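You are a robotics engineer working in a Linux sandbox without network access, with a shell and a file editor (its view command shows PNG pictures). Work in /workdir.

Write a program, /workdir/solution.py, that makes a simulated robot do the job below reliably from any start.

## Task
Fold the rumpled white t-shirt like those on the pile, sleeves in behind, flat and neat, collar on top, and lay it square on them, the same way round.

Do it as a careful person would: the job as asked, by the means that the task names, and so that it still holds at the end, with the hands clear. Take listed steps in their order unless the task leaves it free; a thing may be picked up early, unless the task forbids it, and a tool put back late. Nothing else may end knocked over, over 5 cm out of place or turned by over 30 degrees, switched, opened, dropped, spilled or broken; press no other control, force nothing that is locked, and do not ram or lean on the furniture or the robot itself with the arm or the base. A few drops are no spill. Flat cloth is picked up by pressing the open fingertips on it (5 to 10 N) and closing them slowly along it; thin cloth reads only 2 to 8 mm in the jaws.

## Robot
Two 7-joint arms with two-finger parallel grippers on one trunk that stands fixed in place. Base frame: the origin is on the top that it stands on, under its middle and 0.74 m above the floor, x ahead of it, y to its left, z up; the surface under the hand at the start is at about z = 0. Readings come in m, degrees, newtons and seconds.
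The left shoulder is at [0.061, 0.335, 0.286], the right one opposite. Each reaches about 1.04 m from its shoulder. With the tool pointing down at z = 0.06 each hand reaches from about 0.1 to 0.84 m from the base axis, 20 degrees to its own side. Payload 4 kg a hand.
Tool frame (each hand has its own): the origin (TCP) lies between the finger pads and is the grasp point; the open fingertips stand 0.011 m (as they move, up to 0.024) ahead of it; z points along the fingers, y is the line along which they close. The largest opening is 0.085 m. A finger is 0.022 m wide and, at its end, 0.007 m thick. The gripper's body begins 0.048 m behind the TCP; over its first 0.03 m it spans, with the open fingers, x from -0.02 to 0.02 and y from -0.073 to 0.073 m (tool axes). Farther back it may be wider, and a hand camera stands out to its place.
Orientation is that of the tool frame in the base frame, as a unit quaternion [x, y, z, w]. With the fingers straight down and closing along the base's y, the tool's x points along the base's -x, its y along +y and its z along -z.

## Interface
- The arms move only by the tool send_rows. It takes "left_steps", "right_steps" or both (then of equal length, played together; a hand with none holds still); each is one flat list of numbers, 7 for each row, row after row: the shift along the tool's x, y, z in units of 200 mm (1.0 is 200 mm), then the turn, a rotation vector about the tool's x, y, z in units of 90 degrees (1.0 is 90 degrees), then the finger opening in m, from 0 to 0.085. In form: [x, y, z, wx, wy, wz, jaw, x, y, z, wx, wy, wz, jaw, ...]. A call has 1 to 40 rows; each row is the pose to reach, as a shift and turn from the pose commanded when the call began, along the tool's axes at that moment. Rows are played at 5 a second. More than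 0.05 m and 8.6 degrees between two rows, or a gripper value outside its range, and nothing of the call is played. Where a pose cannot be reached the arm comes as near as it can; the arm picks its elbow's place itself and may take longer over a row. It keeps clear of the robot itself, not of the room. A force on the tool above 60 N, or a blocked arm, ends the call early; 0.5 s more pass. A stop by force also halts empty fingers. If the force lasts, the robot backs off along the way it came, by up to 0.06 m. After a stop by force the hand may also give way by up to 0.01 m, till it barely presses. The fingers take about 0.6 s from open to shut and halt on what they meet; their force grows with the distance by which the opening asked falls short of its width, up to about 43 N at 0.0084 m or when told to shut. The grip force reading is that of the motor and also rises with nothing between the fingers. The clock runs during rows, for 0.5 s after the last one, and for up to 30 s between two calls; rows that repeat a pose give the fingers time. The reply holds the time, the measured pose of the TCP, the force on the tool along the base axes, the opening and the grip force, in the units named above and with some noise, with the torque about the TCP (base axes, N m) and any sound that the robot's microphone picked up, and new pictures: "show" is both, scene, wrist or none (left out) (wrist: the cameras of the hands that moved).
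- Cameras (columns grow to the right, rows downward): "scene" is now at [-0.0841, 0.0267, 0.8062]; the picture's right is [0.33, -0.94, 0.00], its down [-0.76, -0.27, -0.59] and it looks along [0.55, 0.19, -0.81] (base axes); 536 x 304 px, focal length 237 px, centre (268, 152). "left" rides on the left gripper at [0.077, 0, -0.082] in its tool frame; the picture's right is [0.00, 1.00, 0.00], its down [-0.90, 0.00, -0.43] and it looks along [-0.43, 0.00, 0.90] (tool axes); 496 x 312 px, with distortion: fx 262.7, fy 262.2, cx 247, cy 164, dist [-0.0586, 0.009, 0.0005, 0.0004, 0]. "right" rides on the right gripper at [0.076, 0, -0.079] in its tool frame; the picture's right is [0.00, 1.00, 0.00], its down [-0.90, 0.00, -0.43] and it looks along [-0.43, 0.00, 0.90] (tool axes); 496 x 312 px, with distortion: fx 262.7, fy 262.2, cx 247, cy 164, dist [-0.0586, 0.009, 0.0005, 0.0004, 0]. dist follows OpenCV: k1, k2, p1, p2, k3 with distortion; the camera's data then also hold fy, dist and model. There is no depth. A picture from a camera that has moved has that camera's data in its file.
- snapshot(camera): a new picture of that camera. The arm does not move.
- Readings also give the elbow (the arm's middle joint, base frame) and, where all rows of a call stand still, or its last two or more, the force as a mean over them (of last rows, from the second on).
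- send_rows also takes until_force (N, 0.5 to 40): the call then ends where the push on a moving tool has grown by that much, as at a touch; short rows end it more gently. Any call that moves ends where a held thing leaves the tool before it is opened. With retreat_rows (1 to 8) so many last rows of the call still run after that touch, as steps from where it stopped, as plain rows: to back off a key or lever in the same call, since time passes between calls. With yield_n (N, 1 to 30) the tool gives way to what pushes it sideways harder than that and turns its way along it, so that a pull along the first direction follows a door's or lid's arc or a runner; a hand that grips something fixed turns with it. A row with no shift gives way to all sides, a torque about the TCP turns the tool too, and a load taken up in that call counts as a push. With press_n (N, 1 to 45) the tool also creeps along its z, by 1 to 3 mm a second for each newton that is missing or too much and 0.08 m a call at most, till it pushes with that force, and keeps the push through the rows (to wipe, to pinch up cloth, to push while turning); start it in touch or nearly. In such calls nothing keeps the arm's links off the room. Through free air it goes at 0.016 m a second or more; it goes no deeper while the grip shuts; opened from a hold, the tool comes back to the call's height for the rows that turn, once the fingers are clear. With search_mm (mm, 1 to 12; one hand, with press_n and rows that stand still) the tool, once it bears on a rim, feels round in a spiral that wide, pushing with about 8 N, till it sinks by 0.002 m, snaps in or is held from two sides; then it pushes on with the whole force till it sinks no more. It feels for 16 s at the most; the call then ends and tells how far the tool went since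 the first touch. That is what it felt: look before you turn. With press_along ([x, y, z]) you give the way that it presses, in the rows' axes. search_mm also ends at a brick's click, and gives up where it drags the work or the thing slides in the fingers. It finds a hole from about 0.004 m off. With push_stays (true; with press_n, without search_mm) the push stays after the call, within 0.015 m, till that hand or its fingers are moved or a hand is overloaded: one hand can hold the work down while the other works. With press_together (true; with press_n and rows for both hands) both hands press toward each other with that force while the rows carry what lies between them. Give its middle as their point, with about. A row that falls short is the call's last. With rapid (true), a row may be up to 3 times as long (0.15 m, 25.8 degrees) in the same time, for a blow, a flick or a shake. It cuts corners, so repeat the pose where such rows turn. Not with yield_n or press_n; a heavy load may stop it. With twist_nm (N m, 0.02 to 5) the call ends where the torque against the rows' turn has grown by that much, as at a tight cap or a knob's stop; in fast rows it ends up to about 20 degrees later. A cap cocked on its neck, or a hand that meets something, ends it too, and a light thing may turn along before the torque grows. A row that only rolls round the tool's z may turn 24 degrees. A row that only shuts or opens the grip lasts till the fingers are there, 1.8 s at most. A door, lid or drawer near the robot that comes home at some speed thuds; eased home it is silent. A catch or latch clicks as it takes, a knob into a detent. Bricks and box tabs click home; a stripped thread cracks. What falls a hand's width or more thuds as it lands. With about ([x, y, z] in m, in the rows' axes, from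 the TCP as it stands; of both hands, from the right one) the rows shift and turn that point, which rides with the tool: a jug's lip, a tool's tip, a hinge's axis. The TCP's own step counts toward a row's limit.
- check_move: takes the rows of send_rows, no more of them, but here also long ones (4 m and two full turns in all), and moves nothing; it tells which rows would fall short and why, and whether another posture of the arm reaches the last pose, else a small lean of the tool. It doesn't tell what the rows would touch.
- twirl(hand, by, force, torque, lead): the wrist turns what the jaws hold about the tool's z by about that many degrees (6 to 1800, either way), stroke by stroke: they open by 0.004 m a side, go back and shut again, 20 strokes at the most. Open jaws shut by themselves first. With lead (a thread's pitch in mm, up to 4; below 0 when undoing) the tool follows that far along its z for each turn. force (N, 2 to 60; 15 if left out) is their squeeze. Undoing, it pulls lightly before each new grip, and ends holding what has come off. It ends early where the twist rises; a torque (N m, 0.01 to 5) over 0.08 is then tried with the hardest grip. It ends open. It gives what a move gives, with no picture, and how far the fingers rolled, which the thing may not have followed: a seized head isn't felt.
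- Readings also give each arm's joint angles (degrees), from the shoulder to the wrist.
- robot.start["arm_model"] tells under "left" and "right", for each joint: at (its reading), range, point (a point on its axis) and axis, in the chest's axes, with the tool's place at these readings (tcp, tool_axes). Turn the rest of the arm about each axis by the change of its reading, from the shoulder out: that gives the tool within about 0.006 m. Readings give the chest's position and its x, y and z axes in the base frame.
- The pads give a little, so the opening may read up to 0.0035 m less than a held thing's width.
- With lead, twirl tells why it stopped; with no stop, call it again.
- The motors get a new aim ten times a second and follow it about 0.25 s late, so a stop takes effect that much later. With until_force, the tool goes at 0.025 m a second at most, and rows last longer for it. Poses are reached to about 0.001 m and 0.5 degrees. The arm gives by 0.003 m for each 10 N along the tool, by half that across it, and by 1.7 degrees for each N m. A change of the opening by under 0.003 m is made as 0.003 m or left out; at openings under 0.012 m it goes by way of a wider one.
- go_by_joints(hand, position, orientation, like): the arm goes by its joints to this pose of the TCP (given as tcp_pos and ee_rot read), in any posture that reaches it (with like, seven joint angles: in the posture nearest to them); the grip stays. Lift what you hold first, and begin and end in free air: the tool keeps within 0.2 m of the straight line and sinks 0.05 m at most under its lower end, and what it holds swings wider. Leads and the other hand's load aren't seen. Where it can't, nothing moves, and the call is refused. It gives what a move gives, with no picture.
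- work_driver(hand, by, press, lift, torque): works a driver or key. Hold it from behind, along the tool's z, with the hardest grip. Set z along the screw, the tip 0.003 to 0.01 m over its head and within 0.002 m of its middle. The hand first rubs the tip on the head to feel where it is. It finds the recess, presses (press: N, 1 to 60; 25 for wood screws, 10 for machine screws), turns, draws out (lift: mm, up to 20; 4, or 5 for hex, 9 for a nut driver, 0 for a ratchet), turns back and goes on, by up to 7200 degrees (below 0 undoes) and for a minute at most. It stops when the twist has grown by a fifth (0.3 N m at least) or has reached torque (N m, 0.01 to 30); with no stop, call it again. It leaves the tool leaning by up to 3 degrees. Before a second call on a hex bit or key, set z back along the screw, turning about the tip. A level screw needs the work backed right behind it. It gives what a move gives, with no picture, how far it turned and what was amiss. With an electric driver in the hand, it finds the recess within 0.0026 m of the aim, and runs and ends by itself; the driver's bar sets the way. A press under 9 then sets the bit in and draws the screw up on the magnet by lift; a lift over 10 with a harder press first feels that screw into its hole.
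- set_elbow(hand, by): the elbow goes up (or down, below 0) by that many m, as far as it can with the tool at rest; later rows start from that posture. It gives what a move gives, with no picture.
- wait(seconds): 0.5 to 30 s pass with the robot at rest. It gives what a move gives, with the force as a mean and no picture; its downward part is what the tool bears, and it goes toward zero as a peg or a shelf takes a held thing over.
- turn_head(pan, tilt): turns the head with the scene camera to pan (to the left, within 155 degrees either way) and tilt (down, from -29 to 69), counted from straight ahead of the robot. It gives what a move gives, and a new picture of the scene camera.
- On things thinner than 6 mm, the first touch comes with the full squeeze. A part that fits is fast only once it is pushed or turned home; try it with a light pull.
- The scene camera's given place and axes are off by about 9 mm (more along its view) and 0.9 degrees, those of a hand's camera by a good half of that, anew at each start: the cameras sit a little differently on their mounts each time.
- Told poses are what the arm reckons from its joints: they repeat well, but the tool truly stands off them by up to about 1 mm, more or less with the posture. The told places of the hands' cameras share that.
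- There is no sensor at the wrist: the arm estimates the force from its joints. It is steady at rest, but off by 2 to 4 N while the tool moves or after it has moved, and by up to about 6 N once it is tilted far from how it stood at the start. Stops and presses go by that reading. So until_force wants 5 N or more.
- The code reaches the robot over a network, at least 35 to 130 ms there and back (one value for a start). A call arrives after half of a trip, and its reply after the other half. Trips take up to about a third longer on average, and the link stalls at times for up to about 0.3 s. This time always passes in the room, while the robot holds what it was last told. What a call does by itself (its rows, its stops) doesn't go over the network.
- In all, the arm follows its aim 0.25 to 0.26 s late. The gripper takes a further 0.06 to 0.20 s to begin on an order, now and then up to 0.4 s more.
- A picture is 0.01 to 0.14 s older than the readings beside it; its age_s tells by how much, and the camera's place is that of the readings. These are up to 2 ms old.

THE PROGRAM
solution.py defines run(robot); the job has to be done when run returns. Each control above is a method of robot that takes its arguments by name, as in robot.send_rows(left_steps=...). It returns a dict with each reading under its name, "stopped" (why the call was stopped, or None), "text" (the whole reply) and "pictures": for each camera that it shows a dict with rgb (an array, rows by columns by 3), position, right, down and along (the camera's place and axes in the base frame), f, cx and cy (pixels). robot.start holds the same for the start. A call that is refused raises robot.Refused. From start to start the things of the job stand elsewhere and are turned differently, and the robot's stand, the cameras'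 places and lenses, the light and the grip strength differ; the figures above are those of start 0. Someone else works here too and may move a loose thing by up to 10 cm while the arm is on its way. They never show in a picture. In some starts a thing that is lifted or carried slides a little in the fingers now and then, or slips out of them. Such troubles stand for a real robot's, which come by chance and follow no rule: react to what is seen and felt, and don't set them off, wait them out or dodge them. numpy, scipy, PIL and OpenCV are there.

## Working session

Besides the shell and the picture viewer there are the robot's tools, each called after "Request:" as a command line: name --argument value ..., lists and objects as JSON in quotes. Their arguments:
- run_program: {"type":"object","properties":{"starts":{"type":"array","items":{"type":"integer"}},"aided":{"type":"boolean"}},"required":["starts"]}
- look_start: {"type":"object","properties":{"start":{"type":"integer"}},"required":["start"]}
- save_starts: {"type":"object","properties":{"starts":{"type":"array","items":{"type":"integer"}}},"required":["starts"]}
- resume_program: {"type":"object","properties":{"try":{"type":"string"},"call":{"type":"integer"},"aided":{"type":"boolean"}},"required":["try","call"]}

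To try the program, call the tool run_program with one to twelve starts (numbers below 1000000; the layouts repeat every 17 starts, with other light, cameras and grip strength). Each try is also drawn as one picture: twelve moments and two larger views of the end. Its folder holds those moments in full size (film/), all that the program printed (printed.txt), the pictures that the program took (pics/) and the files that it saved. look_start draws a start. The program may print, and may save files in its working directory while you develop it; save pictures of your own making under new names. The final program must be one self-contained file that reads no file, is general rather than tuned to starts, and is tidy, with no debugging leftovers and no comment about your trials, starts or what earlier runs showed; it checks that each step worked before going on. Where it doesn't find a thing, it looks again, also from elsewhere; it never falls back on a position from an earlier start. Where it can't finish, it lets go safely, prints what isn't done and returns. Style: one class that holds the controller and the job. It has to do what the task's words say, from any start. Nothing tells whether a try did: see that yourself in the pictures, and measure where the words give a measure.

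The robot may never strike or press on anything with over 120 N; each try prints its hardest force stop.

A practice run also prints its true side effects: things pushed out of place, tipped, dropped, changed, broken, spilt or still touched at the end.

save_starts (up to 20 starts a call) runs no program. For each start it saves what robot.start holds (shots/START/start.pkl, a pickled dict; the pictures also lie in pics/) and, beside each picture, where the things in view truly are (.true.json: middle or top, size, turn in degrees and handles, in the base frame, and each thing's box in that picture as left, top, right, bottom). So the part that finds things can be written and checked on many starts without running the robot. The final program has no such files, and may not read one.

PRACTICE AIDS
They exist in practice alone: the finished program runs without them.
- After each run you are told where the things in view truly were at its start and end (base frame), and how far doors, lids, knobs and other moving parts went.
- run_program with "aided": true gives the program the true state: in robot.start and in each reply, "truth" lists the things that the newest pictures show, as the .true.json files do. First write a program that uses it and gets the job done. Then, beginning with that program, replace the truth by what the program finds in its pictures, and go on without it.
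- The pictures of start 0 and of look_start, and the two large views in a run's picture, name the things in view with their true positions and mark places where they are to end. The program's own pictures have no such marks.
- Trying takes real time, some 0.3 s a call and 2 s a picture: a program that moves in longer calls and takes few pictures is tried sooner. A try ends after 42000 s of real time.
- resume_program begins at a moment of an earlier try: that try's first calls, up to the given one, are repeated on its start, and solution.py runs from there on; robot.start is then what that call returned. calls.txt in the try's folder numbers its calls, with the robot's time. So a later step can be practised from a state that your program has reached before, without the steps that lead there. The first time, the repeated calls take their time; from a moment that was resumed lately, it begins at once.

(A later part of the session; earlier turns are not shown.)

```bash
cd /workdir; sed -n 420,830p job.py
```

```text
            if len(some):
                cost, poses = self.easiest_poses(at[some], z[some], across[some], hands)
                hopeful = cost < np.minimum(plan.cost[some], 3 * FEASIBLE)
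                some, poses = some[hopeful], poses[hopeful]
            if len(some):
                cost, postures = self.rehearse(poses, hands)
                better = cost < plan.cost[some]
                for name, found in (("cost", cost), ("poses", poses), ("postures", postures)):
                    vars(plan)[name][some[better]] = found[better]
                plan.hands[some[better]] = hands
        return plan

    def choose(self, plan, extra=0.0):
        """The best of a plan's candidates; after mishaps the choice varies."""
        total = plan.cost + extra + self.random.normal(0, self.doubt, len(plan.cost))
        best = np.argmin(total + 1e3 * (plan.cost > FEASIBLE))
        return SimpleNamespace(index=best, total=total[best], **{name: part[best] for name, part in vars(plan).items()})

    def crowding(self, origin, way, points, margin=0.03):
        """The cost of cloth with these points lying at each of the given places."""
        cells = grid(0.3, 1.2, 0.005)
        room = sample(self.room(cells), cells, origin[:, None] + way[:, None] * points, order=0)
        return over(margin, room, 0.02).max(1) + 0.1 * over(margin, room, 0.02).sum(1)

    def placements(self, points, handled, count, margin=0.03):
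        """Roomy places and turns for cloth whose handled points are to be in reach."""
        spots = grid(0.3, 0.6, 0.015).ravel()
        spots = spots[(self.room(spots) > 0.06) & (spots.real > 0)]
        found = []
        for way in np.exp(1j * np.radians(np.arange(0, 360, 7.5))):
            origin = spots - way * points.mean()
            reach = np.abs((origin[:, None] + way * handled)[..., None] - np.array(list(BASE.values())))
            awkward = over(reach, 0.58, 0.06) + over(0.3, reach, 0.07)
            found.append((origin, np.full(len(origin), way), awkward.min(-1).max(-1) + 0.3 * awkward.mean((-1, -2))))
        origin, way, awkward = (np.array(part) for part in zip(*found))
        crowding = self.crowding(origin.ravel(), way.ravel(), points, margin).reshape(origin.shape)
        picks = []
        for turn, cost in enumerate(crowding + awkward):
            for _ in range(count):
                best = cost.argmin()
                if cost[best] < (crowding + awkward).min() + 20:
                    picks.append((turn, best))
                cost = cost + 2.0 * np.exp(-(np.abs(origin[turn] - origin[turn, best]) / 0.04) ** 2)
                cost[best] = np.inf
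        picks = tuple(np.array(picks).T)
        return origin[picks], way[picks], crowding[picks]

    # ------------------------------------------------------------------ seeing

    def hiders(self, camera):
        """Balls that stand for the parts of the robot that a camera may see."""
        balls = [STAND[STAND[:, 2] < 0.6] + [0, 0, 0, 0.008]]
        for hand in HANDS:
            p = self.pose_of(hand)
            x, z = tool_axes(p)
            joints = [vector(BASE[hand], SHOULDER_Z), np.array(self.now[hand + "_elbow"]), p[:3] - HAND * z]
            links = [np.linspace(a, b, 10) for a, b in zip(joints, joints[1:])]
            if hand == camera:
                y, width = np.cross(z, x), self.now[hand + "_grip_width"]
                balls += [[[*(p[:3] + side * y * (width / 2 + out) + ahead * z), radius]] for side in (1, -1)
                          for ahead, out, radius in ((0.012, 0.004, 0.017), (-0.005, 0.007, 0.019),
                                                     (-0.022, 0.012, 0.022), (-0.04, 0.018, 0.026))]
            else:
                links += [np.linspace(joints[2], p[:3] - 0.03 * z, 8), [p[:3] + 0.06 * x - 0.1 * z]]
            balls += [np.c_[link, np.full(len(link), 0.068)] for link in links]
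        return np.concatenate(balls)

    @staticmethod
    def flattened(picture, cells, z):
        """A picture as it maps onto a level plane, and where it reaches."""
        rays = vector(cells, z) - picture["position"]
        depth = np.maximum(rays @ picture["along"], 1e-3)
        x, y = rays @ picture["right"] / depth, rays @ picture["down"] / depth
        k1, k2, p1, p2, k3 = picture.get("dist", np.zeros(5))
        r2 = np.minimum(x * x + y * y, 2.5)
        gain = 1 + r2 * (k1 + r2 * (k2 + r2 * k3))
        u = picture["cx"] + picture["f"] * (x * gain + 2 * p1 * x * y + p2 * (r2 + 2 * x * x))
        v = picture["cy"] + picture.get("fy", picture["f"]) * (y * gain + p1 * (r2 + 2 * y * y) + 2 * p2 * x * y)
        rows, columns = picture["rgb"].shape[:2]
        inside = (u > 1) & (u < columns - 2) & (v > 1) & (v < rows - 2)
        rgb = cv2.remap(np.asarray(picture["rgb"]), u.astype("f4"), v.astype("f4"), cv2.INTER_LINEAR)
        return rgb.astype("f4"), inside

    def top_view(self, camera, cells, z=0.004, with_pile=True):
        """The newest picture of a camera as seen from above, sorted into table, cloth and print."""
        picture = self.now["pictures"][camera]
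        rgb, seen = self.flattened(picture, cells, z)
        eye, balls = np.asarray(picture["position"]), self.hiders(camera)
        rays = vector(cells[1::3, 1::3], z) - eye
        along = (rays / np.linalg.norm(rays, axis=-1, keepdims=True)) @ (balls[:, :3] - eye).T
        hidden = ((along > 0) & (((balls[:, :3] - eye) ** 2).sum(1) - along ** 2 < balls[:, 3] ** 2)).any(-1)
        seen &= cv2.resize(hidden.astype("f4"), cells.shape) < 0.3
        if camera != "scene" and eye[2] > 0.35:
            self.refine_edges(picture, cells, seen)
        free = self.room(cells, with_pile) > 0.01 if self.edges else np.abs(cells) < 0.35
        if self.pile and with_pile:
            seen &= box_distance(cells + (place(eye) - cells) * self.pile.top / eye[2], self.pile) > 0.008
        logs = np.log(cv2.GaussianBlur(rgb, (0, 0), 0.7) + 4)
        tint = logs[..., 0] - logs[..., 2] + 1.5j * (logs[..., 1] - (logs[..., 0] + logs[..., 2]) / 2)
        table = seen & free if (seen & free).any() else np.ones_like(seen)
        table = table & (np.abs(tint.real - np.percentile(tint.real[table], 80)) < 0.1)
        tint = tint - np.median(tint.real[table]) - 1j * np.median(tint.imag[table])
        seen &= (logs.max(-1) > np.median(logs.max(-1)[table]) - 1.3) | ~free
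        off_line = np.abs(tint - np.clip(tint.real / -0.42, -0.2, 1.25) * (-0.42 - 0.07j))
        return SimpleNamespace(cells=cells, rgb=rgb, tint=tint, free=free, visible=seen, seen=seen & free,
                               cloth=np.abs(tint) > 0.21, ink=off_line > 0.17,
                               slant=np.where(seen, np.abs(cells - place(eye)) / eye[2], 9))

    @staticmethod
    def merged(views):
        """One top view that has each cell from the picture that sees it best."""
        best = np.argmin([view.slant for view in views], axis=0)
        rows, columns = np.indices(best.shape)
        return SimpleNamespace(**{name: np.array([vars(view)[name] for view in views])[best, rows, columns]
                                  for name in vars(views[0])})

    @staticmethod
    def blobs(view, least=0.004):
        """The masks of the pieces of cloth in a top view, largest first."""
        cell = abs(view.cells[1, 0] - view.cells[0, 0])
        mask = grown(grown(grown(view.cloth & view.seen, -1), 3), -2)
        labels, count = ndimage.label(ndimage.binary_fill_holes(mask))
        masks = [labels == i + 1 for i in range(count)]
        masks = [m for m in masks if m.sum() * cell ** 2 > least and grown(m, -round(0.022 / cell)).any()]
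        return sorted(masks, key=lambda m: -m.sum())

    def pan_round(self, pans):
        views = []
        for pan in pans:
            self.now = self.robot.turn_head(pan=pan, tilt=58)
            views.append(self.top_view("scene", grid(0.2, 1.15, 0.005), 0.0))
        return views

    @staticmethod
    def warmth(rgb, bare):
        """About 1 on the table, less on the floor and near 0 on walls and cloth, whatever the light's colour."""
        colours = rgb[bare]
        red, _, blue = np.median(colours[colours[:, 0] >= np.median(colours[:, 0])], axis=0)
        return cv2.GaussianBlur(np.maximum(2.7 * rgb[..., 0] / red - 1.7 * rgb[..., 2] / blue, 0), (0, 0), 1)

    def find_table(self):
        """Finds the four edges of the table, and which of them run along a wall."""
        view = self.merged(self.pan_round((-120, -60, 120, 60, 0)))
        warmth = np.where(grown(view.visible, -2), self.warmth(view.rgb, view.seen & ~view.cloth), np.nan)
        outward, sideways = np.arange(0.03, 1.3, 0.005), np.arange(-1, 1, 0.02)

        def steps(way):
            profile = sample(warmth, view.cells, way * (outward[:, None] + 1j * sideways))
            inner, outer = profile[:-6], profile[6:]
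            step = np.clip(np.log((inner + 0.2) / (outer + 0.2)), -0.1, 0.35) - 0.08
            return ndimage.gaussian_filter1d(np.nan_to_num(step * np.clip(4 * inner - 1.8, 0, 1)), 2, axis=0)

        ways = max((np.exp(1j * np.radians(angle + np.arange(0, 360, 90))) for angle in range(90)),
                   key=lambda four: sum(steps(way).sum(1).max() for way in four))
        maps, distances = [steps(way) for way in ways], np.ones(4)
        for i in np.tile(np.argsort([-one.sum(1).max() for one in maps]), 2):
            score = maps[i][:, (sideways > -distances[i - 1]) & (sideways < distances[(i + 1) % 4])].sum(1)
            distances[i] = outward[3 + np.argmax(score / (1 + outward[3:-3]))] if score.max() > 1.2 else 1.2
        gaps = distances[:, None, None] - dot(view.cells, ways[:, None, None])
        for i in range(4):
            beyond = view.visible & (gaps[i] < -0.02) & (gaps[i] > -0.15) & (np.delete(gaps, i, 0).min(0) > 0)
            self.edges.append((ways[i], distances[i], not beyond.any() or (view.tint.real[beyond] < -0.15).mean() > 0.45))

    def refine_edges(self, picture, cells, seen):
        """Moves the table's edges to where a hand camera, which is the more exact, shows them."""
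        rgb, bare = self.flattened(picture, cells, 0.0)[0], seen & (self.room(cells) > 0.03)
        if bare.sum() < 2000:
            return
        tint = rgb[..., 0] / (rgb[..., 2] + 1)
        warmth = self.warmth(rgb, bare & (tint >= np.median(tint[bare])))
        seen = np.pad(seen[1:-1, 1:-1], 1)
        offsets, below = np.arange(-0.05, 0.05, 0.002), place(np.asarray(picture["position"]))
        for i, (normal, distance, is_wall) in enumerate(self.edges):
            lines = normal * (distance + offsets + 1j * (dot(below, 1j * normal) + np.arange(-0.4, 0.4, 0.01))[:, None])
            usable = ((sample(seen, cells, lines, 0) > 0).all(1) & (self.room(lines[:, 0]) > 0.03)
                      & (np.abs(lines[:, 0] - below) < 0.4))
            profile = sample(warmth, cells, lines[usable])
            drop = profile[:, :-6] - profile[:, 6:]
            found = offsets[3 + drop.argmax(1)][drop.max(1) > 0.22 * profile.max(1)]
            if len(found) >= max(20, usable.sum() / 2) and np.ptp(np.percentile(found, [25, 75])) < 0.01:
                self.edges[i] = normal, distance + np.median(found), is_wall

    def likely_places(self):
        """Where cloth may lie: what the head camera shows, then all over the table."""
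        view = self.merged(self.pan_round((-45, 45, 0)))
        yield from (view.cells[mask].mean() for mask in self.blobs(view, 0.006))
        spots = grid(0.25, 0.9, 0.3).ravel()
        yield from (spot for spot in sorted(spots, key=lambda s: abs(s - 0.35))
                    if self.room(spot, False) > 0 and min(abs(spot - base) for base in BASE.values()) < 0.8)

    @staticmethod
    def eye_pose(hand, target, height, aside=0.0):
        """The pose from which a hand's camera looks down at a place."""
        camera = BASE[hand] + unit(target - BASE[hand]) * (np.clip(np.abs(target - BASE[hand]), 0.39, 0.66) + aside)
        out = unit(camera - BASE[hand])
        lean = np.arctan2(dot(target - camera, out), height) + np.radians(19)
        return pose(camera + out * (0.082 * np.sin(lean) - 0.077 * np.cos(lean)),
                    height - 0.082 * np.cos(lean) - 0.077 * np.sin(lean), np.angle(out), out * lean, 0.085)

    def watch(self, target, height, aside=0.0, hands=HANDS):
        """Brings a hand's camera over a place and takes a picture; returns that hand."""
        options = []
        for hand in hands:
            for farther in (0, 0.06, 0.12):
                eye = self.eye_pose(hand, target, height, aside + farther)
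                q = self.follow(hand, self.posture(hand, eye), np.array([eye, eye]))[-1]
                park, cost = self.parking(OTHER[hand], q[None], target)
                cost += self.strain(hand, q, eye)[0] + 8 * farther + abs(place(eye) - place(self.pose_of(hand)))
                cost += over(0.3, abs(target - BASE[hand]), 0.1) + over(abs(target - BASE[hand]), 0.66, 0.1)
                options.append((cost, hand, eye, {hand: q, OTHER[hand]: park}))
        _, hand, eye, goals = min(options, key=lambda option: option[0])
        self.travel(goals)
        self.move({hand: [changed(self.pose_of(hand), jaw=0.085)]}, "wrist")
        return hand

    @staticmethod
    def box_round(view, mask):
        points = view.cells[border(mask)]
        centre, size, angle = cv2.minAreaRect(np.c_[points.real, points.imag].astype("f4"))
        way = np.exp(1j * np.radians(angle + (90 if size[1] > size[0] else 0)))
        local = (view.cells[mask] - complex(*centre)) / way
        ends = [np.percentile(part, [0.5, 99.5]) for part in (local.real, local.imag)]
        length, width = (np.ptp(end) + 2 * CELL for end in ends)
        return SimpleNamespace(centre=complex(*centre) + way * complex(ends[0].mean(), ends[1].mean()), way=way,
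                               length=length, width=width, fill=mask.sum() * CELL ** 2 / (size[0] * size[1]))

    def find_pile(self):
        """Finds the pile's outline, height and collar side; way points to the collar."""
        known, self.pile = self.pile, None
        for spots in ([known.centre] if known else [], self.likely_places()):
            for spot in spots:
                view = self.top_view(self.watch(spot, 0.5), grid(spot, 0.5), 0.03)
                boxes = [self.box_round(view, mask) for mask in self.blobs(view, 0.012)]
                for box in sorted(boxes, key=lambda b: abs(b.centre - known.centre) if known else -b.fill):
                    if box.fill > 0.75 and (not known or abs(box.centre - known.centre) < 0.18):
                        self.pile = self.measure_pile(box.centre, known)
                        if self.pile:
                            return
        self.pile = known
        if not known:
            raise Stuck("the pile of folded shirts was not found")

    def measure_pile(self, centre, known):
        hand = self.watch(centre, 0.42)
        cells = grid(centre, 0.3)
        top = known.top if known else 0.04
        for _ in range(1 if known else 2):
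            view = self.top_view(hand, cells, top - 0.005)
            mask = min(self.blobs(view, 0.012), key=lambda m: abs(cells[m].mean() - centre), default=None)
            if mask is None:
                return None
            box = self.box_round(view, mask)
            if box.fill < 0.88 or not 0.14 < box.width < box.length < 0.35:
                return None
            if not known:
                known, first = box, self.now["pictures"][hand]
                self.watch(centre, 0.42, -0.12 if abs(centre - BASE[hand]) > 0.45 else 0.12, [hand])
                top = self.height_from(first, self.now["pictures"][hand], cells, grown(mask, -8))
                self.watch(centre, 0.42, hands=[hand])
        ink = view.ink & grown(mask, -4)
        if ink.any() and dot(cells[ink].mean() - box.centre, box.way) > 0:
            box.way = -box.way
        box.top = top
        return box

    def height_from(self, one, other, cells, mask):
        """The height at which two pictures of a level surface agree best."""
        heights, scores = np.arange(0.005, 0.15, 0.002), []
        for z in heights:
            a, b = (self.flattened(picture, cells, z)[0] for picture in (one, other))
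            a, b = ((cv2.GaussianBlur(im, (0, 0), 1) / (cv2.GaussianBlur(im, (0, 0), 6) + 1))[mask] for im in (a, b))
            scores.append(np.corrcoef(a.ravel(), b.ravel())[0, 1])
        return heights[np.argmax(scores)]

    def outlined(self, view, mask):
        """Adds one blob to a view, with the points of its outline that are plainly seen."""
        ring = border(mask)
        view.mask, view.ring, view.plain = mask, view.cells[ring], grown(view.seen, -3)[ring]
        view.outline, view.centre = view.ring[view.plain], view.cells[mask].mean()
        view.cut = view.ring[grown(view.free & ~view.seen, 3)[ring] & grown(view.free, -8)[ring]]
        return view

    def look(self, height=0.56):
        """A top view of the whole shirt."""
        for spots in ([] if self.last_seen is None else [self.last_seen], self.likely_places()):
            for spot in spots:
                views, cells, target, view = [], grid(spot, 0.55), spot, None
                while len(views) < 3:
                    views.append(self.top_view(self.watch(target, height), cells))
                    whole = self.merged(views)
                    masks = self.blobs(whole, 0.008)
                    if not masks:
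                        break
                    view = self.outlined(whole, masks[0])
                    if len(view.cut) < 8 and abs(view.centre - spot) < 0.12 + len(views) - 1:
                        break
                    target = view.centre
                    if len(view.cut) >= 8:
                        target = (view.cut[len(view.cut) // 4] + view.cut.mean()) / 2
                if view and len(view.outline) > 40:
                    self.last_seen = view.centre
                    return view
        raise Stuck("the shirt was not found")

    # ------------------------------------------------------- reading the shirt

    def pattern_distance(self, at):
        return sample(self.pattern_field, self.pattern_cells, at)

    @staticmethod
    def mirrored(at, normal, offset):
        return at - 2 * normal * (dot(at - MIDDLE, normal) - offset)

    def creased_distance(self, at, normal, offset):
        """Signed distance to the outline of a shirt that is folded over along one line."""
        both = np.minimum(self.pattern_distance(at), self.pattern_distance(self.mirrored(at, normal, offset)))
        return np.maximum(both, dot(at - MIDDLE, normal) - offset)

    def list_creases(self):
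        """Lines along which the shirt may lie folded over, with its middle and area then."""
        cells, creases = grid(MIDDLE, 0.36, 0.01).ravel(), []
        lines = [(angle, offset) for angle in np.radians(np.arange(0, 360, 10)) for offset in np.arange(0, 0.22, 0.02)]
        for angle, offset in lines + [(0, 0.5)]:
            inside = self.creased_distance(cells, np.exp(1j * angle), offset) < 0
            creases.append((angle, offset, cells[inside].mean(), inside.sum() * 1e-4))
        return [np.array(column) for column in zip(*creases)]

    @staticmethod
    def fitted(view, distance, guess):
        """Fits origin, turn and further numbers of a shape to the outline in a view."""
        def misses(p, at):
            return distance((at - complex(p[0], p[1])) * np.exp(-1j * p[2]), *p[3:])
        p = optimize.least_squares(misses, guess, args=(view.outline[::3],), loss="cauchy", f_scale=0.005,
                                   diff_step=None, x_scale=0.05, max_nfev=40).x
        near = view.seen[::2, ::2] & (np.abs(view.cells[::2, ::2] - view.centre) < 0.45)
        model, real = misses(p, view.cells[::2, ::2][near]) < 0, view.mask[::2, ::2][near]
        return SimpleNamespace(origin=complex(p[0], p[1]), way=np.exp(1j * p[2]), rest=p[3:],
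                               match=(model & real).sum() / max(1, (model | real).sum()),
                               miss=np.minimum(np.abs(misses(p, view.outline)), 0.02).mean())

    def recognise(self, view):
        """The shirt that explains a view best, flat or folded over along one line."""
        area = view.mask.sum() * CELL ** 2
        angle, offset, middle, size = self.creases
        near = np.argsort(np.abs(np.log(size / area / 1.05)))[:220]
        angle, offset, middle = angle[near], offset[near], middle[near]
        points = view.outline[np.linspace(0, len(view.outline) - 1, 50).astype(int)] - view.centre
        turns = np.radians(np.arange(0, 360, 7.5))
        local = points * np.exp(-1j * turns)[:, None, None] + middle[:, None]
        misses = np.abs(self.creased_distance(local, np.exp(1j * angle)[:, None], offset[:, None])).mean(-1)
        fits = []
        for _ in range(14):
            turn, i = np.unravel_index(misses.argmin(), misses.shape)
            origin = view.centre - middle[i] * np.exp(1j * turns[turn])
            fits.append(self.fitted(view, lambda at, a, d: self.creased_distance(at, np.exp(1j * a), d),
                                    [origin.real, origin.imag, turns[turn], angle[i], offset[i]]))
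            misses[np.ix_(np.cos(turns - turns[turn]) > 0.95,
                          (np.cos(angle - angle[i]) > 0.9) & (np.abs(offset - offset[i]) < 0.05))] = 9
        return min(fits, key=lambda fit: fit.miss - 0.03 * fit.match)

    def flat_fit(self, view):
        """The flat shirt that comes nearest to a view."""
        turns = np.radians(np.arange(0, 360, 7.5))
        local = (view.outline[::6] - view.centre) * np.exp(-1j * turns)[:, None] + MIDDLE
        misses = np.abs(self.pattern_distance(local)).mean(1)
        dips = np.flatnonzero((misses <= np.roll(misses, 1)) & (misses <= np.roll(misses, -1)))
        origins = view.centre - MIDDLE * np.exp(1j * turns)
        return min((self.fitted(view, self.pattern_distance, [origins[i].real, origins[i].imag, turns[i]])
                    for i in dips), key=lambda fit: fit.miss - 0.03 * fit.match)

    @staticmethod
    def edge_near(view, at, inward, limit=0.05):
        """Where a line toward the cloth meets its edge near a place; None if it does not."""
        line = at + inward * np.arange(-limit, limit + 0.02, 0.001)
        covered = sample(view.mask, view.cells, line[:, None] + inward * 1j * np.array([-0.006, 0, 0.006])).mean(1) > 0.5
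        starts = np.flatnonzero(~covered[:-21] & covered[1:-20] & covered[20:-1])
        return line[min(starts, key=lambda i: abs(line[i] - at))] if len(starts) else None

    def pairs_to_hold(self, view, fit):
        """Shoulders or hem corners that lie free, and which way their front will face when lifted."""
        normal, offset = np.exp(1j * fit.rest[0]), fit.rest[1]
        pairs = []
        for name, (spot, sense) in HOLDS.items():
            spots = np.array([spot, np.conj(spot)])
            bites = spots + sense * BITE
            beyond, opposite = dot(bites - MIDDLE, normal) - offset, self.mirrored(bites, normal, offset)
            covered = (self.pattern_distance(opposite) < 0) & (np.abs(opposite.imag) < HALF_WIDTH) & (np.abs(beyond) > 0.04)
            if covered.any() or (beyond.min() < -0.015 and beyond.max() > 0.015):
                continue
            lies = (lambda at: self.mirrored(at, normal, offset)) if beyond.sum() > 0 else (lambda at: at)
            inward = fit.way * unit(lies(bites[0]) - lies(spots[0]))
            edges = [self.edge_near(view, fit.origin + fit.way * lies(s), inward) for s in spots]
            if None in edges:
                continue
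            local = lies((view.cells[view.ink & grown(view.mask, -2)] - fit.origin) / fit.way)
            chest = (local.real > 0.17) & (local.real < (0.36 if name == "shoulders" else 0.25))
            face_up = chest.sum() * CELL ** 2 > 1.2e-4
            pairs.append(SimpleNamespace(name=name, held=np.array(edges) + BITE * inward, inward=inward,
                                         front=inward if face_up else -inward))
        return pairs

    def grips_on_outline(self, view):
        """Places on the outline to pinch, their inward directions, and how much each looks like a cuff or hem."""
        ring = ndimage.gaussian_filter1d(view.ring.real, 2, mode="wrap") + 1j * ndimage.gaussian_filter1d(
            view.ring.imag, 2, mode="wrap")
        inward = 1j * unit(np.roll(ring, -6) - np.roll(ring, 6))
        if sample(view.mask, view.cells, ring + 0.008 * inward).mean() < 0.5:
            inward = -inward
        patch = ring[:, None, None] + inward[:, None, None] * (
            np.arange(0.002, 0.026, 0.001)[:, None] + 1j * np.linspace(-0.016, 0.016, 9))
        shade = sample(np.log(view.rgb.max(-1) + 4), view.cells, patch)
```

```bash
cd /workdir; sed -n 830,1215p job.py
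```

```text
        shade = sample(np.log(view.rgb.max(-1) + 4), view.cells, patch)
        line = np.minimum(shade[:, :-8], shade[:, 8:]) - shade[:, 4:-4]
        stitched = np.clip(np.percentile(line, 30, axis=2).max(1) / 0.08, 0, 1)
        disc = grid(0, 0.045, 0.006).ravel()
        bulk = sample(view.mask, view.cells, ring[:, None] + disc[np.abs(disc) < 0.045]).mean(1)
        firm = sample(view.mask, view.cells, patch[:, -8:]).mean((1, 2)) > 0.9
        merit = np.where(view.plain & firm, stitched + 2 * (0.5 - bulk), -9)
        peaks = np.flatnonzero(merit == ndimage.maximum_filter1d(merit, 15, mode="wrap"))
        best = peaks[np.argsort(-merit[peaks])[:8]]
        return ring[best], inward[best], merit[best]

    # ---------------------------------------------------------------- handling

    def holds(self, hand):
        return self.jaw[hand] == 0 and self.now[hand + "_grip_width"] > 0.0008

    def still_there(self, hand, edge, inward):
        """Whether the newest picture of a hand shows cloth where it is about to pinch, and none just outside."""
        cells = grid(edge, 0.15)
        view = self.top_view(hand, cells)
        probes = edge + inward * (np.array([[0.012], [0.022], [-0.03]]) + 1j * np.array([-0.005, 0, 0.005]))
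        cloth, seen = (sample(mask, cells, probes) > 0.5 for mask in (view.cloth, view.seen))
        return not (seen & ~cloth)[:2].mean() > 0.6 and not (seen & cloth)[2].all()

    @staticmethod
    def pinching(p, inward, width, gap):
        """The pose at which the fingertips, that far apart, stand gap over the table with the inner one at p."""
        lean = abs(place(p[4:]))
        ahead = np.interp(width, [0, 0.03, 0.05], [FINGER, 0.0232, 0.0205])
        return changed(p, -inward * width / 2, ahead * np.cos(lean) + 0.009 * np.sin(lean) + gap, width)

    def approach(self, choice, bite, opening):
        """Brings the open fingers over their places, parks an idle arm and makes sure that the cloth is still there."""
        if choice.cost > FEASIBLE:
            raise Mishap("the arms cannot do that where the shirt lies")
        goals, hovers = {}, {}
        for hand, poses, q in zip(choice.hands, choice.poses, choice.postures):
            goals[hand], hovers[hand] = q, [changed(poses[0], jaw=opening)]
            if len(choice.hands) == 1:
                passed = self.follow(hand, q, between(poses, 5))
                goals[OTHER[hand]] = self.parking(OTHER[hand], passed, place(poses[0]))[0]
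        self.travel(goals)
        self.move(hovers, "wrist")
        for hand, poses, inward in zip(choice.hands, choice.poses, choice.inward):
            if not self.still_there(hand, place(poses[0]) - bite * inward, inward):
                raise Mishap("the shirt has moved")

    def pinch(self, choice, gap, opening):
        """Presses the open fingertips on the cloth and closes the outer finger toward the inner one."""
        empty = {hand: (poses[1], inward) for hand, poses, inward in zip(choice.hands, choice.poses, choice.inward)}

        def go(hands, *stages):
            self.move({hand: [self.pinching(*empty[hand], share * opening, gap + above) for share, above in stages]
                       for hand in hands})

        for _ in range(3):
            go(empty, (1, 0.02), (1, 0.005), (1, 0), (1, 0), (0.75, 0), (0.5, 0), (0.25, 0), (0, 0), (0, 0), (0, 0))
            weak = [hand for hand in empty if self.holds(hand) and self.now[hand + "_grip_force"] < 14]
            if weak:
                go(weak, *[(0, 0.002)] * 3)
            empty = {hand: (changed(p, 0.005 * inward), inward) for hand, (p, inward) in empty.items()
                     if not self.holds(hand)}
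            if not empty:
                return
            go(empty, (0, 0.02), (1, 0.02))
            gap -= 0.001
        raise Mishap("the cloth was not caught")

    def handle(self, choice, bite=BITE, gap=0.0005, opening=0.03, sweep=0.0):
        """Pinches the cloth, takes it along the chosen ways and lets it go; sweep smooths the pinched edge down."""
        self.approach(choice, bite, opening)
        self.pinch(choice, gap, opening)
        self.trail, ways = dict(zip(choice.hands, choice.poses[:, 1:-1])), {}
        for hand, poses, inward in zip(choice.hands, choice.poses, choice.inward):
            end = poses[-2]
            shift = sweep * inward * np.exp(1j * (end[3] - poses[0, 3]))
            ways[hand] = [*poses[2:-1], end, changed(end, jaw=0.03), changed(end, shift / 2, end[2] + 0.002, 0.03),
                          changed(end, shift, end[2] + 0.01, 0.03), changed(poses[-1], shift, jaw=0.03)]
        self.move(ways)
        self.trail = {}

    def let_go(self):
        """Takes held cloth back the way it came, opens the hands and raises them."""
        trail, self.trail = self.trail, {}
        self.doubt += 0.7
        try:
            if any(self.holds(hand) for hand in trail):
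                fine = {hand: between(poses, 8) for hand, poses in trail.items()}
                reached = sum(np.linalg.norm(poses[:, :3] - self.pose_of(hand)[:3], axis=1)
                              for hand, poses in fine.items()).argmin()
                self.move({hand: [changed(p, z=max(p[2], 0.05)) for p in poses[[reached, *range(reached // 8 * 8, -1, -8)]]]
                           for hand, poses in fine.items()})
        except Mishap as mishap:
            print("letting go here:", mishap)
        for hand in HANDS:
            p = changed(self.pose_of(hand), jaw=max(self.jaw[hand], 0.05))
            try:
                self.move({hand: [p, changed(p, z=max(p[2], HOVER))]})
            except Mishap as mishap:
                print(f"the {hand} hand stays low:", mishap)

    @staticmethod
    def laying(held, inward, middle, end, way, turn, drop):
        """Ways on which two hands lift cloth that then hangs by drop, turn it and draw it down flat along way."""
        centre, high = held.mean(), FINGER + drop + 0.025
        lifted, start = np.full(len(end), (centre + 2 * middle) / 3), end - way * (drop + 0.06)
        centres = np.stack([np.full(len(end), centre), lifted, (lifted + start) / 2, start, end - 0.05 * way, end], 1)
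        turns = np.exp(1j * np.angle(turn)[:, None] * np.array([0, 0.3, 0.65, 1, 1, 1]))[:, None]
        return (centres[:, None] + (held - centre)[:, None] * turns,
                np.array([FINGER, high, high, high, 0.06, FINGER + 0.008]), inward[:, None] * turns)

    # ------------------------------------------------------------ spreading out

    def draw_out(self, view, grips):
        """Hangs the shirt up by one of the grips on its edge and draws it down in a line; returns that end's place."""
        edge, inward, merit = grips
        strip = (np.linspace(-0.05, 0.48, 12)[:, None] + 1j * np.array([-0.08, 0, 0.08])).ravel()
        tip, way, cost = self.placements(strip, np.array([0, 0.46]), 4)
        cost += self.plan(tip[:, None, None] + way[:, None, None] * np.array([[0.03], [0.44]]), FINGER,
                          way[:, None, None] * np.array([[1], [-1]])).cost
        lines = tip[:, None] + way[:, None] * np.array([-0.06, 0.2, 0.42, 0.46])
        heights = np.array([FINGER, 0.3, 0.56, 0.33, 0.08, FINGER + 0.008])
        dragging = self.plan(lines[:, None], heights[2:], way[:, None, None]).cost + np.abs(tip - view.centre)
        line, grip = (i.ravel() for i in np.meshgrid(np.argsort(cost + dragging)[:30], np.arange(len(edge))))
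        held = edge[grip] + BITE * inward[grip]
        at = np.c_[held, (view.centre + 0.6 * held + 0.4 * lines[line, 0]) / 2, lines[line]]
        across = inward[grip, None] * np.exp(1j * np.angle(-way[line] / inward[grip])[:, None] * [0, 0.25, 0.55, 0.85, 1, 1])
        choice = self.choose(self.plan(at[:, None], heights, across[:, None]),
                             cost[line] - 6 * merit[grip] + over(0.03, self.room(edge[grip]), 0.01))
        best = line[choice.index]
        self.handle(choice)
        self.last_seen = tip[best] + 0.23 * way[best]
        return lines[best, -1] + 0.04 * way[best]

    @staticmethod
    def far_ends(view, near):
        """The two ends of a drawn-out shirt, the one near a place first, and the ways into the cloth there."""
        far = view.ring[np.abs(view.ring - near).argmax()]
        tips = np.array([view.ring[np.argmax(np.abs(view.ring - far) - 0.3 * np.abs(view.ring - near))], far])
        inward = np.array([unit(view.cells[view.mask & (np.abs(view.cells - tip) < 0.05)].mean() - tip) for tip in tips])
        return tips + 0.004 * inward, inward

    def spreading_places(self):
        """Places where a shirt held by two far ends can be laid so that its other corners come within reach."""
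        points = (np.linspace(-0.32, 0.02, 7)[:, None] + 1j * np.linspace(-0.2, 0.2, 9)).ravel()
        origin, way, cost = self.placements(points, np.array([0.21j, -0.21j, -0.28 + 0.14j, -0.28 - 0.14j]), 3, 0.02)
        for pair, inward in (([-0.27 + 0.135j, -0.27 - 0.135j], 1), ([-0.11 + 0.17j, -0.26 - 0.03j], 0.8 - 0.6j),
                             ([-0.11 - 0.17j, -0.26 + 0.03j], 0.8 + 0.6j)):
            at = origin[:, None, None] + way[:, None, None] * np.array(pair)[:, None]
            cost = cost + 0.5 * np.minimum(self.plan(at, FINGER, inward * way[:, None, None]).cost, 3 * FEASIBLE)
        best = np.argsort(cost)[:70]
        return origin[best], way[best], cost[best]

    def open_up(self, view, ends, inward):
        """Lifts the shirt by its two far ends and lays it out between the hands."""
        origin, way, cost = self.spreading_places()
        held = ends + BITE * inward
        line = unit(held[0] - held[1])
        turn = 1j * way / line * np.sign(dot(1j * way, line) + 1e-6)
        choice = self.choose(self.plan(*self.laying(held, inward, held.mean(), origin, way, turn, 0.3)),
                             cost + np.abs(origin - 0.3 * way - held.mean()))
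        self.handle(choice)
        self.last_seen = origin[choice.index] - 0.14 * way[choice.index]

    def folding_cost(self, origin, way):
        """How hard it is to fold a shirt that lies face down at each of the given places."""
        origin, way, line = origin[:, None, None], way[:, None, None], self.pile.width / 2
        steps = [self.side_fold(np.array([0.035 + HALF_WIDTH * 1j * side, 0.305 + 0.24j * side]), side, line)
                 for side in (1, -1)] + [self.half_fold(np.array([1j, -1j]) * (line - 0.022), LENGTH)]
        costs = [self.plan(origin + way * at[:, [0, 2, -1]], z[..., [0, 2, -1]], way * across).cost for at, z, across in steps]
        sense = 1 if self.CARRY_HEM else -1
        stacking = self.plan_stacking((origin + way * (0.21 + 0.108 * sense)).ravel(), sense * way.ravel(), 0.22)
        return np.array(costs + [stacking.cost.reshape(2, -1).min(0)])

    def shirt_points(self):
        points = grid(MIDDLE, 0.3, 0.05).ravel()
        return np.concatenate([points[self.pattern_distance(points) < 0], PATTERN, np.linspace(-0.14j, 0.14j, 6) - 0.015])

    def lay_face_down(self, view, pairs):
        """Lifts the shirt by a pair of corners and lays it face down where it can be folded."""
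        if self.folding_places is None:
            handled = np.array([0.03 + 0.12j, 0.03 - 0.12j, 0.3 + 0.2j, 0.3 - 0.2j, 0.38])
            origin, way, cost = self.placements(self.shirt_points(), handled, 8, 0.025)
            cost += self.folding_cost(origin, way).sum(0)
            best = np.argsort(cost)[:90]
            self.folding_places = origin[best], way[best], cost[best]
        origin, way, place_cost = self.folding_places
        options = []
        for pair in pairs:
            spot, sense = HOLDS[pair.name]
            grip = spot.real + sense * BITE
            line = unit(pair.held[0] - pair.held[1])
            front = 1j * line * np.sign(dot(pair.front, 1j * line))
            plan = self.plan(*self.laying(pair.held, np.full(2, pair.inward), view.centre, origin + way * grip, -sense * way,
                                          -sense * way / front, grip if sense < 0 else LENGTH - grip))
            options.append(self.choose(plan, place_cost + 2 * (pair.name == "hem") + np.abs(origin + MIDDLE * way - view.centre)))
        choice = min(options, key=lambda option: option.total)
        self.handle(choice)
        self.last_seen = origin[choice.index] + MIDDLE * way[choice.index]

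    def faults_of_flat(self, view, shirt):
        """What keeps a shirt from being folded as it lies: grave faults and slight ones."""
        local = (view.cells - shirt.origin) / shirt.way
        inside = (view.seen | (self.room(view.cells) < -0.005)) & (np.abs(local - MIDDLE) < 0.3)
        inside[inside] = self.pattern_distance(local[inside]) < -0.006

        def covered(part):
            return view.mask[inside & part].mean() if (inside & part).any() else 1.0

        body = np.abs(local.imag) < HALF_WIDTH
        grave = (covered(body) < 0.94 or shirt.match < 0.8 or covered(body & (local.real > 0.36)) < 0.7
                 or (view.ink & grown(view.mask, -4)).sum() * CELL ** 2 > 1.2e-4)
        slight = (min(covered(side * local.imag > 0.175) for side in (1, -1)) < 0.3
                  or min(covered((side * local.imag > 0.11) & (local.real < 0.06)) for side in (1, -1)) < 0.6)
        if not grave:
            slight = slight or self.folding_cost(np.array([shirt.origin]), np.array([shirt.way])).max() > 0.8 * FEASIBLE
        return grave, slight

    def spread_out(self):
        """Works on the shirt till it lies flat on its face; returns the view and the shirt's place."""
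        slight_faults, drawn_end, draws = 0, None, 0
        for _ in range(16):
            near, drawn_end = drawn_end, None
            try:
                view = self.look()
                if near is not None:
                    ends, inward = self.far_ends(view, near)
                    if abs(ends[0] - ends[1]) > 0.42 - 0.03 * draws:
                        self.open_up(view, ends, inward)
                    else:
                        drawn_end, draws = self.draw_out(view, (ends[1:], inward[1:], np.zeros(1))), draws + 1
                    continue
                shirt = self.flat_fit(view)
                grave, slight = self.faults_of_flat(view, shirt)
                slight_faults += slight and not grave
                if not grave and (not slight or slight_faults > 2):
                    return view, shirt
                fit = self.recognise(view)
                pairs = self.pairs_to_hold(view, fit) if fit.match > 0.8 and view.mask.sum() * CELL ** 2 > 0.06 else []
                if pairs:
                    self.lay_face_down(view, pairs)
                else:
                    drawn_end, draws = self.draw_out(view, self.grips_on_outline(view)), 0
                    self.doubt += 0.3
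            except Mishap as mishap:
                print("trying again:", mishap)
                self.let_go()
        raise Stuck("the shirt could not be spread out flat")

    # ----------------------------------------------------------------- folding

    SIDE_BITE, SWEEP, CARRY_HEM, PACKET_BITE = 0.028, 0.03, True, 0.028

    def side_fold(self, edges, side, line):
        """Ways on the shirt that turn points of one side over the line at that distance from its middle."""
        radius = np.maximum(side * edges.imag - self.SIDE_BITE - line, 0.01)[:, None]
        angles = np.radians([0, 45, 90, 135, 180])
        across = line + radius * np.cos(angles) + 0.006 * angles / np.pi
        z = FINGER + (0.75 * radius + 0.008) * np.sin(angles) + 0.012 * angles / np.pi
        return edges.real[:, None] + 1j * side * across, z, -1j * side

    def half_fold(self, edges, other_end):
        """Ways on the shirt that take one end over to the other."""
        sense = 1 if self.CARRY_HEM else -1
        held = edges + sense * BITE
        goal = other_end - (0.015 if self.CARRY_HEM else 0.025) - sense * BITE
        angles = np.radians([0, 45, 90, 135, 180])
        radius = (goal - held.real)[:, None] / 2
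        z = FINGER + 0.75 * np.abs(radius) * np.sin(angles) + 0.018 * angles / np.pi
        return held[:, None] + radius * (1 - np.cos(angles)), z, sense

    def fold(self, shirt, at, z, inward, bite, gap=0.0005):
        """Pinches the shirt at the ways' beginnings, with as many hands, and follows them."""
        choice = self.choose(self.plan((shirt.origin + shirt.way * at)[None], z, shirt.way * inward))
        self.handle(choice, bite, gap, sweep=self.SWEEP)

    def sticking_out(self, view, shirt, side, line):
        """The points of the hem and of the sleeve that lie well beyond a fold line."""
        local = (view.cells[view.mask] - shirt.origin) / shirt.way
        edges = []
        for part in (local[np.abs(local.real - local.real[np.abs(local.imag) < line].min() - 0.035) < 0.012],
                     local[local.real > 0.2]):
            outmost = np.percentile(side * part.imag, 99.8 if len(part) > 3000 else 99) if len(part) else 0
            if outmost > line + 0.016:
                edges.append(part.real[side * part.imag > outmost - 0.02].mean() + 1j * side * outmost)
        return np.array(edges)

    def refit(self, view, shirt, sides, line):
        """The shirt's place and its fold line, once the given sides are folded in."""
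        def distance(at, half):
            return np.max([self.pattern_distance(at)] + [side * at.imag - half for side in sides], axis=0)
        return self.fitted(view, distance, [shirt.origin.real, shirt.origin.imag, np.angle(shirt.way), line])

    def fold_sides(self, view, shirt):
        half = self.pile.width / 2
        line, done = half, []
        for side in (1, -1):
            done.append(side)
            for attempt in range(3):
                edges = self.sticking_out(view, shirt, side, line)
                if not len(edges):
                    break
                if attempt == 2:
                    raise Mishap("a side does not stay folded")
                self.fold(shirt, *self.side_fold(edges, side, line - 0.005 * attempt), self.SIDE_BITE)
                view = self.look()
                shirt = self.refit(view, shirt, done, line)
            line = np.clip(2 * half - shirt.rest[0], half - 0.008, half + 0.008)
        if shirt.match < 0.85:
            raise Mishap("the shirt lost its shape")
        return view, shirt

    def fold_in_half(self, view, shirt):
        """Folds the strip in half; returns the view and the packet, whose way points to its open end."""
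        sense = 1 if self.CARRY_HEM else -1
        spots = (0 if self.CARRY_HEM else LENGTH - 0.01) + np.array([1j, -1j]) * (shirt.rest[0] - 0.022)
        edges = [self.edge_near(view, shirt.origin + shirt.way * spot, sense * shirt.way) for spot in spots]
        if None in edges:
            raise Mishap("the end of the shirt is not where it should be")
        ends = np.percentile(((view.cells[view.mask] - shirt.origin) / shirt.way).real, [0.5, 99.8])
        self.fold(shirt, *self.half_fold((np.array(edges) - shirt.origin) / shirt.way, ends[int(self.CARRY_HEM)]), BITE, 0.0015)
        self.last_seen = shirt.origin + shirt.way * (MIDDLE + sense * 0.1)
        return sense * shirt.way

    def packet(self, way):
        """Looks at the folded shirt; the way of its box points to its open end."""
        view = self.look(0.42)
        box = self.box_round(view, view.mask)
        quarter = np.round(np.angle(way / box.way) / (np.pi / 2))
        if quarter % 2:
            box.length, box.width = box.width, box.length
        box.way *= 1j ** quarter
        if box.fill < 0.8 or abs(box.length - self.pile.length) > 0.05 or abs(box.width - self.pile.width) > 0.04:
            raise Mishap("the folded shirt is out of shape")
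        return box

    def plan_stacking(self, centre, way, length):
        """Plans to lift packets by the middle of their fold, turn them either way and draw them down onto the pile."""
        pile, bite = self.pile, self.PACKET_BITE
        held, end = centre - way * (length / 2 - bite), pile.centre - pile.way * (length / 2 - bite / 2)
        drop = length - bite / 2
        high = pile.top + FINGER + drop + 0.025
        lifted, start = held + way * drop * 0.6, end + pile.way * (drop + 0.05)
        at = np.stack(np.broadcast_arrays(held, lifted, (lifted + start) / 2, start, end + 0.04 * pile.way, end), 1)
        z = np.array([FINGER, high, high, high, pile.top + 0.065, pile.top + FINGER + 0.008])
        short = np.angle(pile.way / way * (-1 if self.CARRY_HEM else 1))
        turn = np.concatenate([short, short - 2 * np.pi * np.sign(short)])
        across = np.tile(way, 2)[:, None] * np.exp(1j * turn[:, None] * np.array([0, 0.25, 0.62, 1, 1, 1]))
        plan = self.plan(np.tile(at, (2, 1))[:, None], z, across[:, None])
        plan.cost += 0.2 * np.abs(turn)
        return plan

    def stack(self, box):
        choice = self.choose(self.plan_stacking(np.array([box.centre]), np.array([box.way]), box.length))
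        self.handle(choice, self.PACKET_BITE, 0.004, self.PACKET_BITE + 0.008)

    def inspect(self):
        hand = self.watch(self.pile.centre, 0.42)
        view = self.top_view(hand, grid(self.pile.centre, 0.3), self.pile.top + 0.008, with_pile=False)
        mask = self.blobs(view)[0]
        local = (view.cells[mask] - self.pile.centre) / self.pile.way
        return [np.percentile(part, [0.3, 99.7]) for part in (local.real, local.imag)]

    def run(self):
        try:
            self.find_table()
            self.find_pile()
            for _ in range(3):
                try:
                    way = self.fold_in_half(*self.fold_sides(*self.spread_out()))
                    self.packet(way)
                    self.find_pile()
                    self.stack(self.packet(way))
                    self.inspect()
                    return
                except Mishap as mishap:
                    print("starting over:", mishap)
                    self.let_go()
            raise Stuck("the shirt could not be folded neatly")
        except (Stuck, Mishap) as problem:
            self.let_go()
            print("not done:", problem)


def run(robot):
    ShirtFolder(robot).run()
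```

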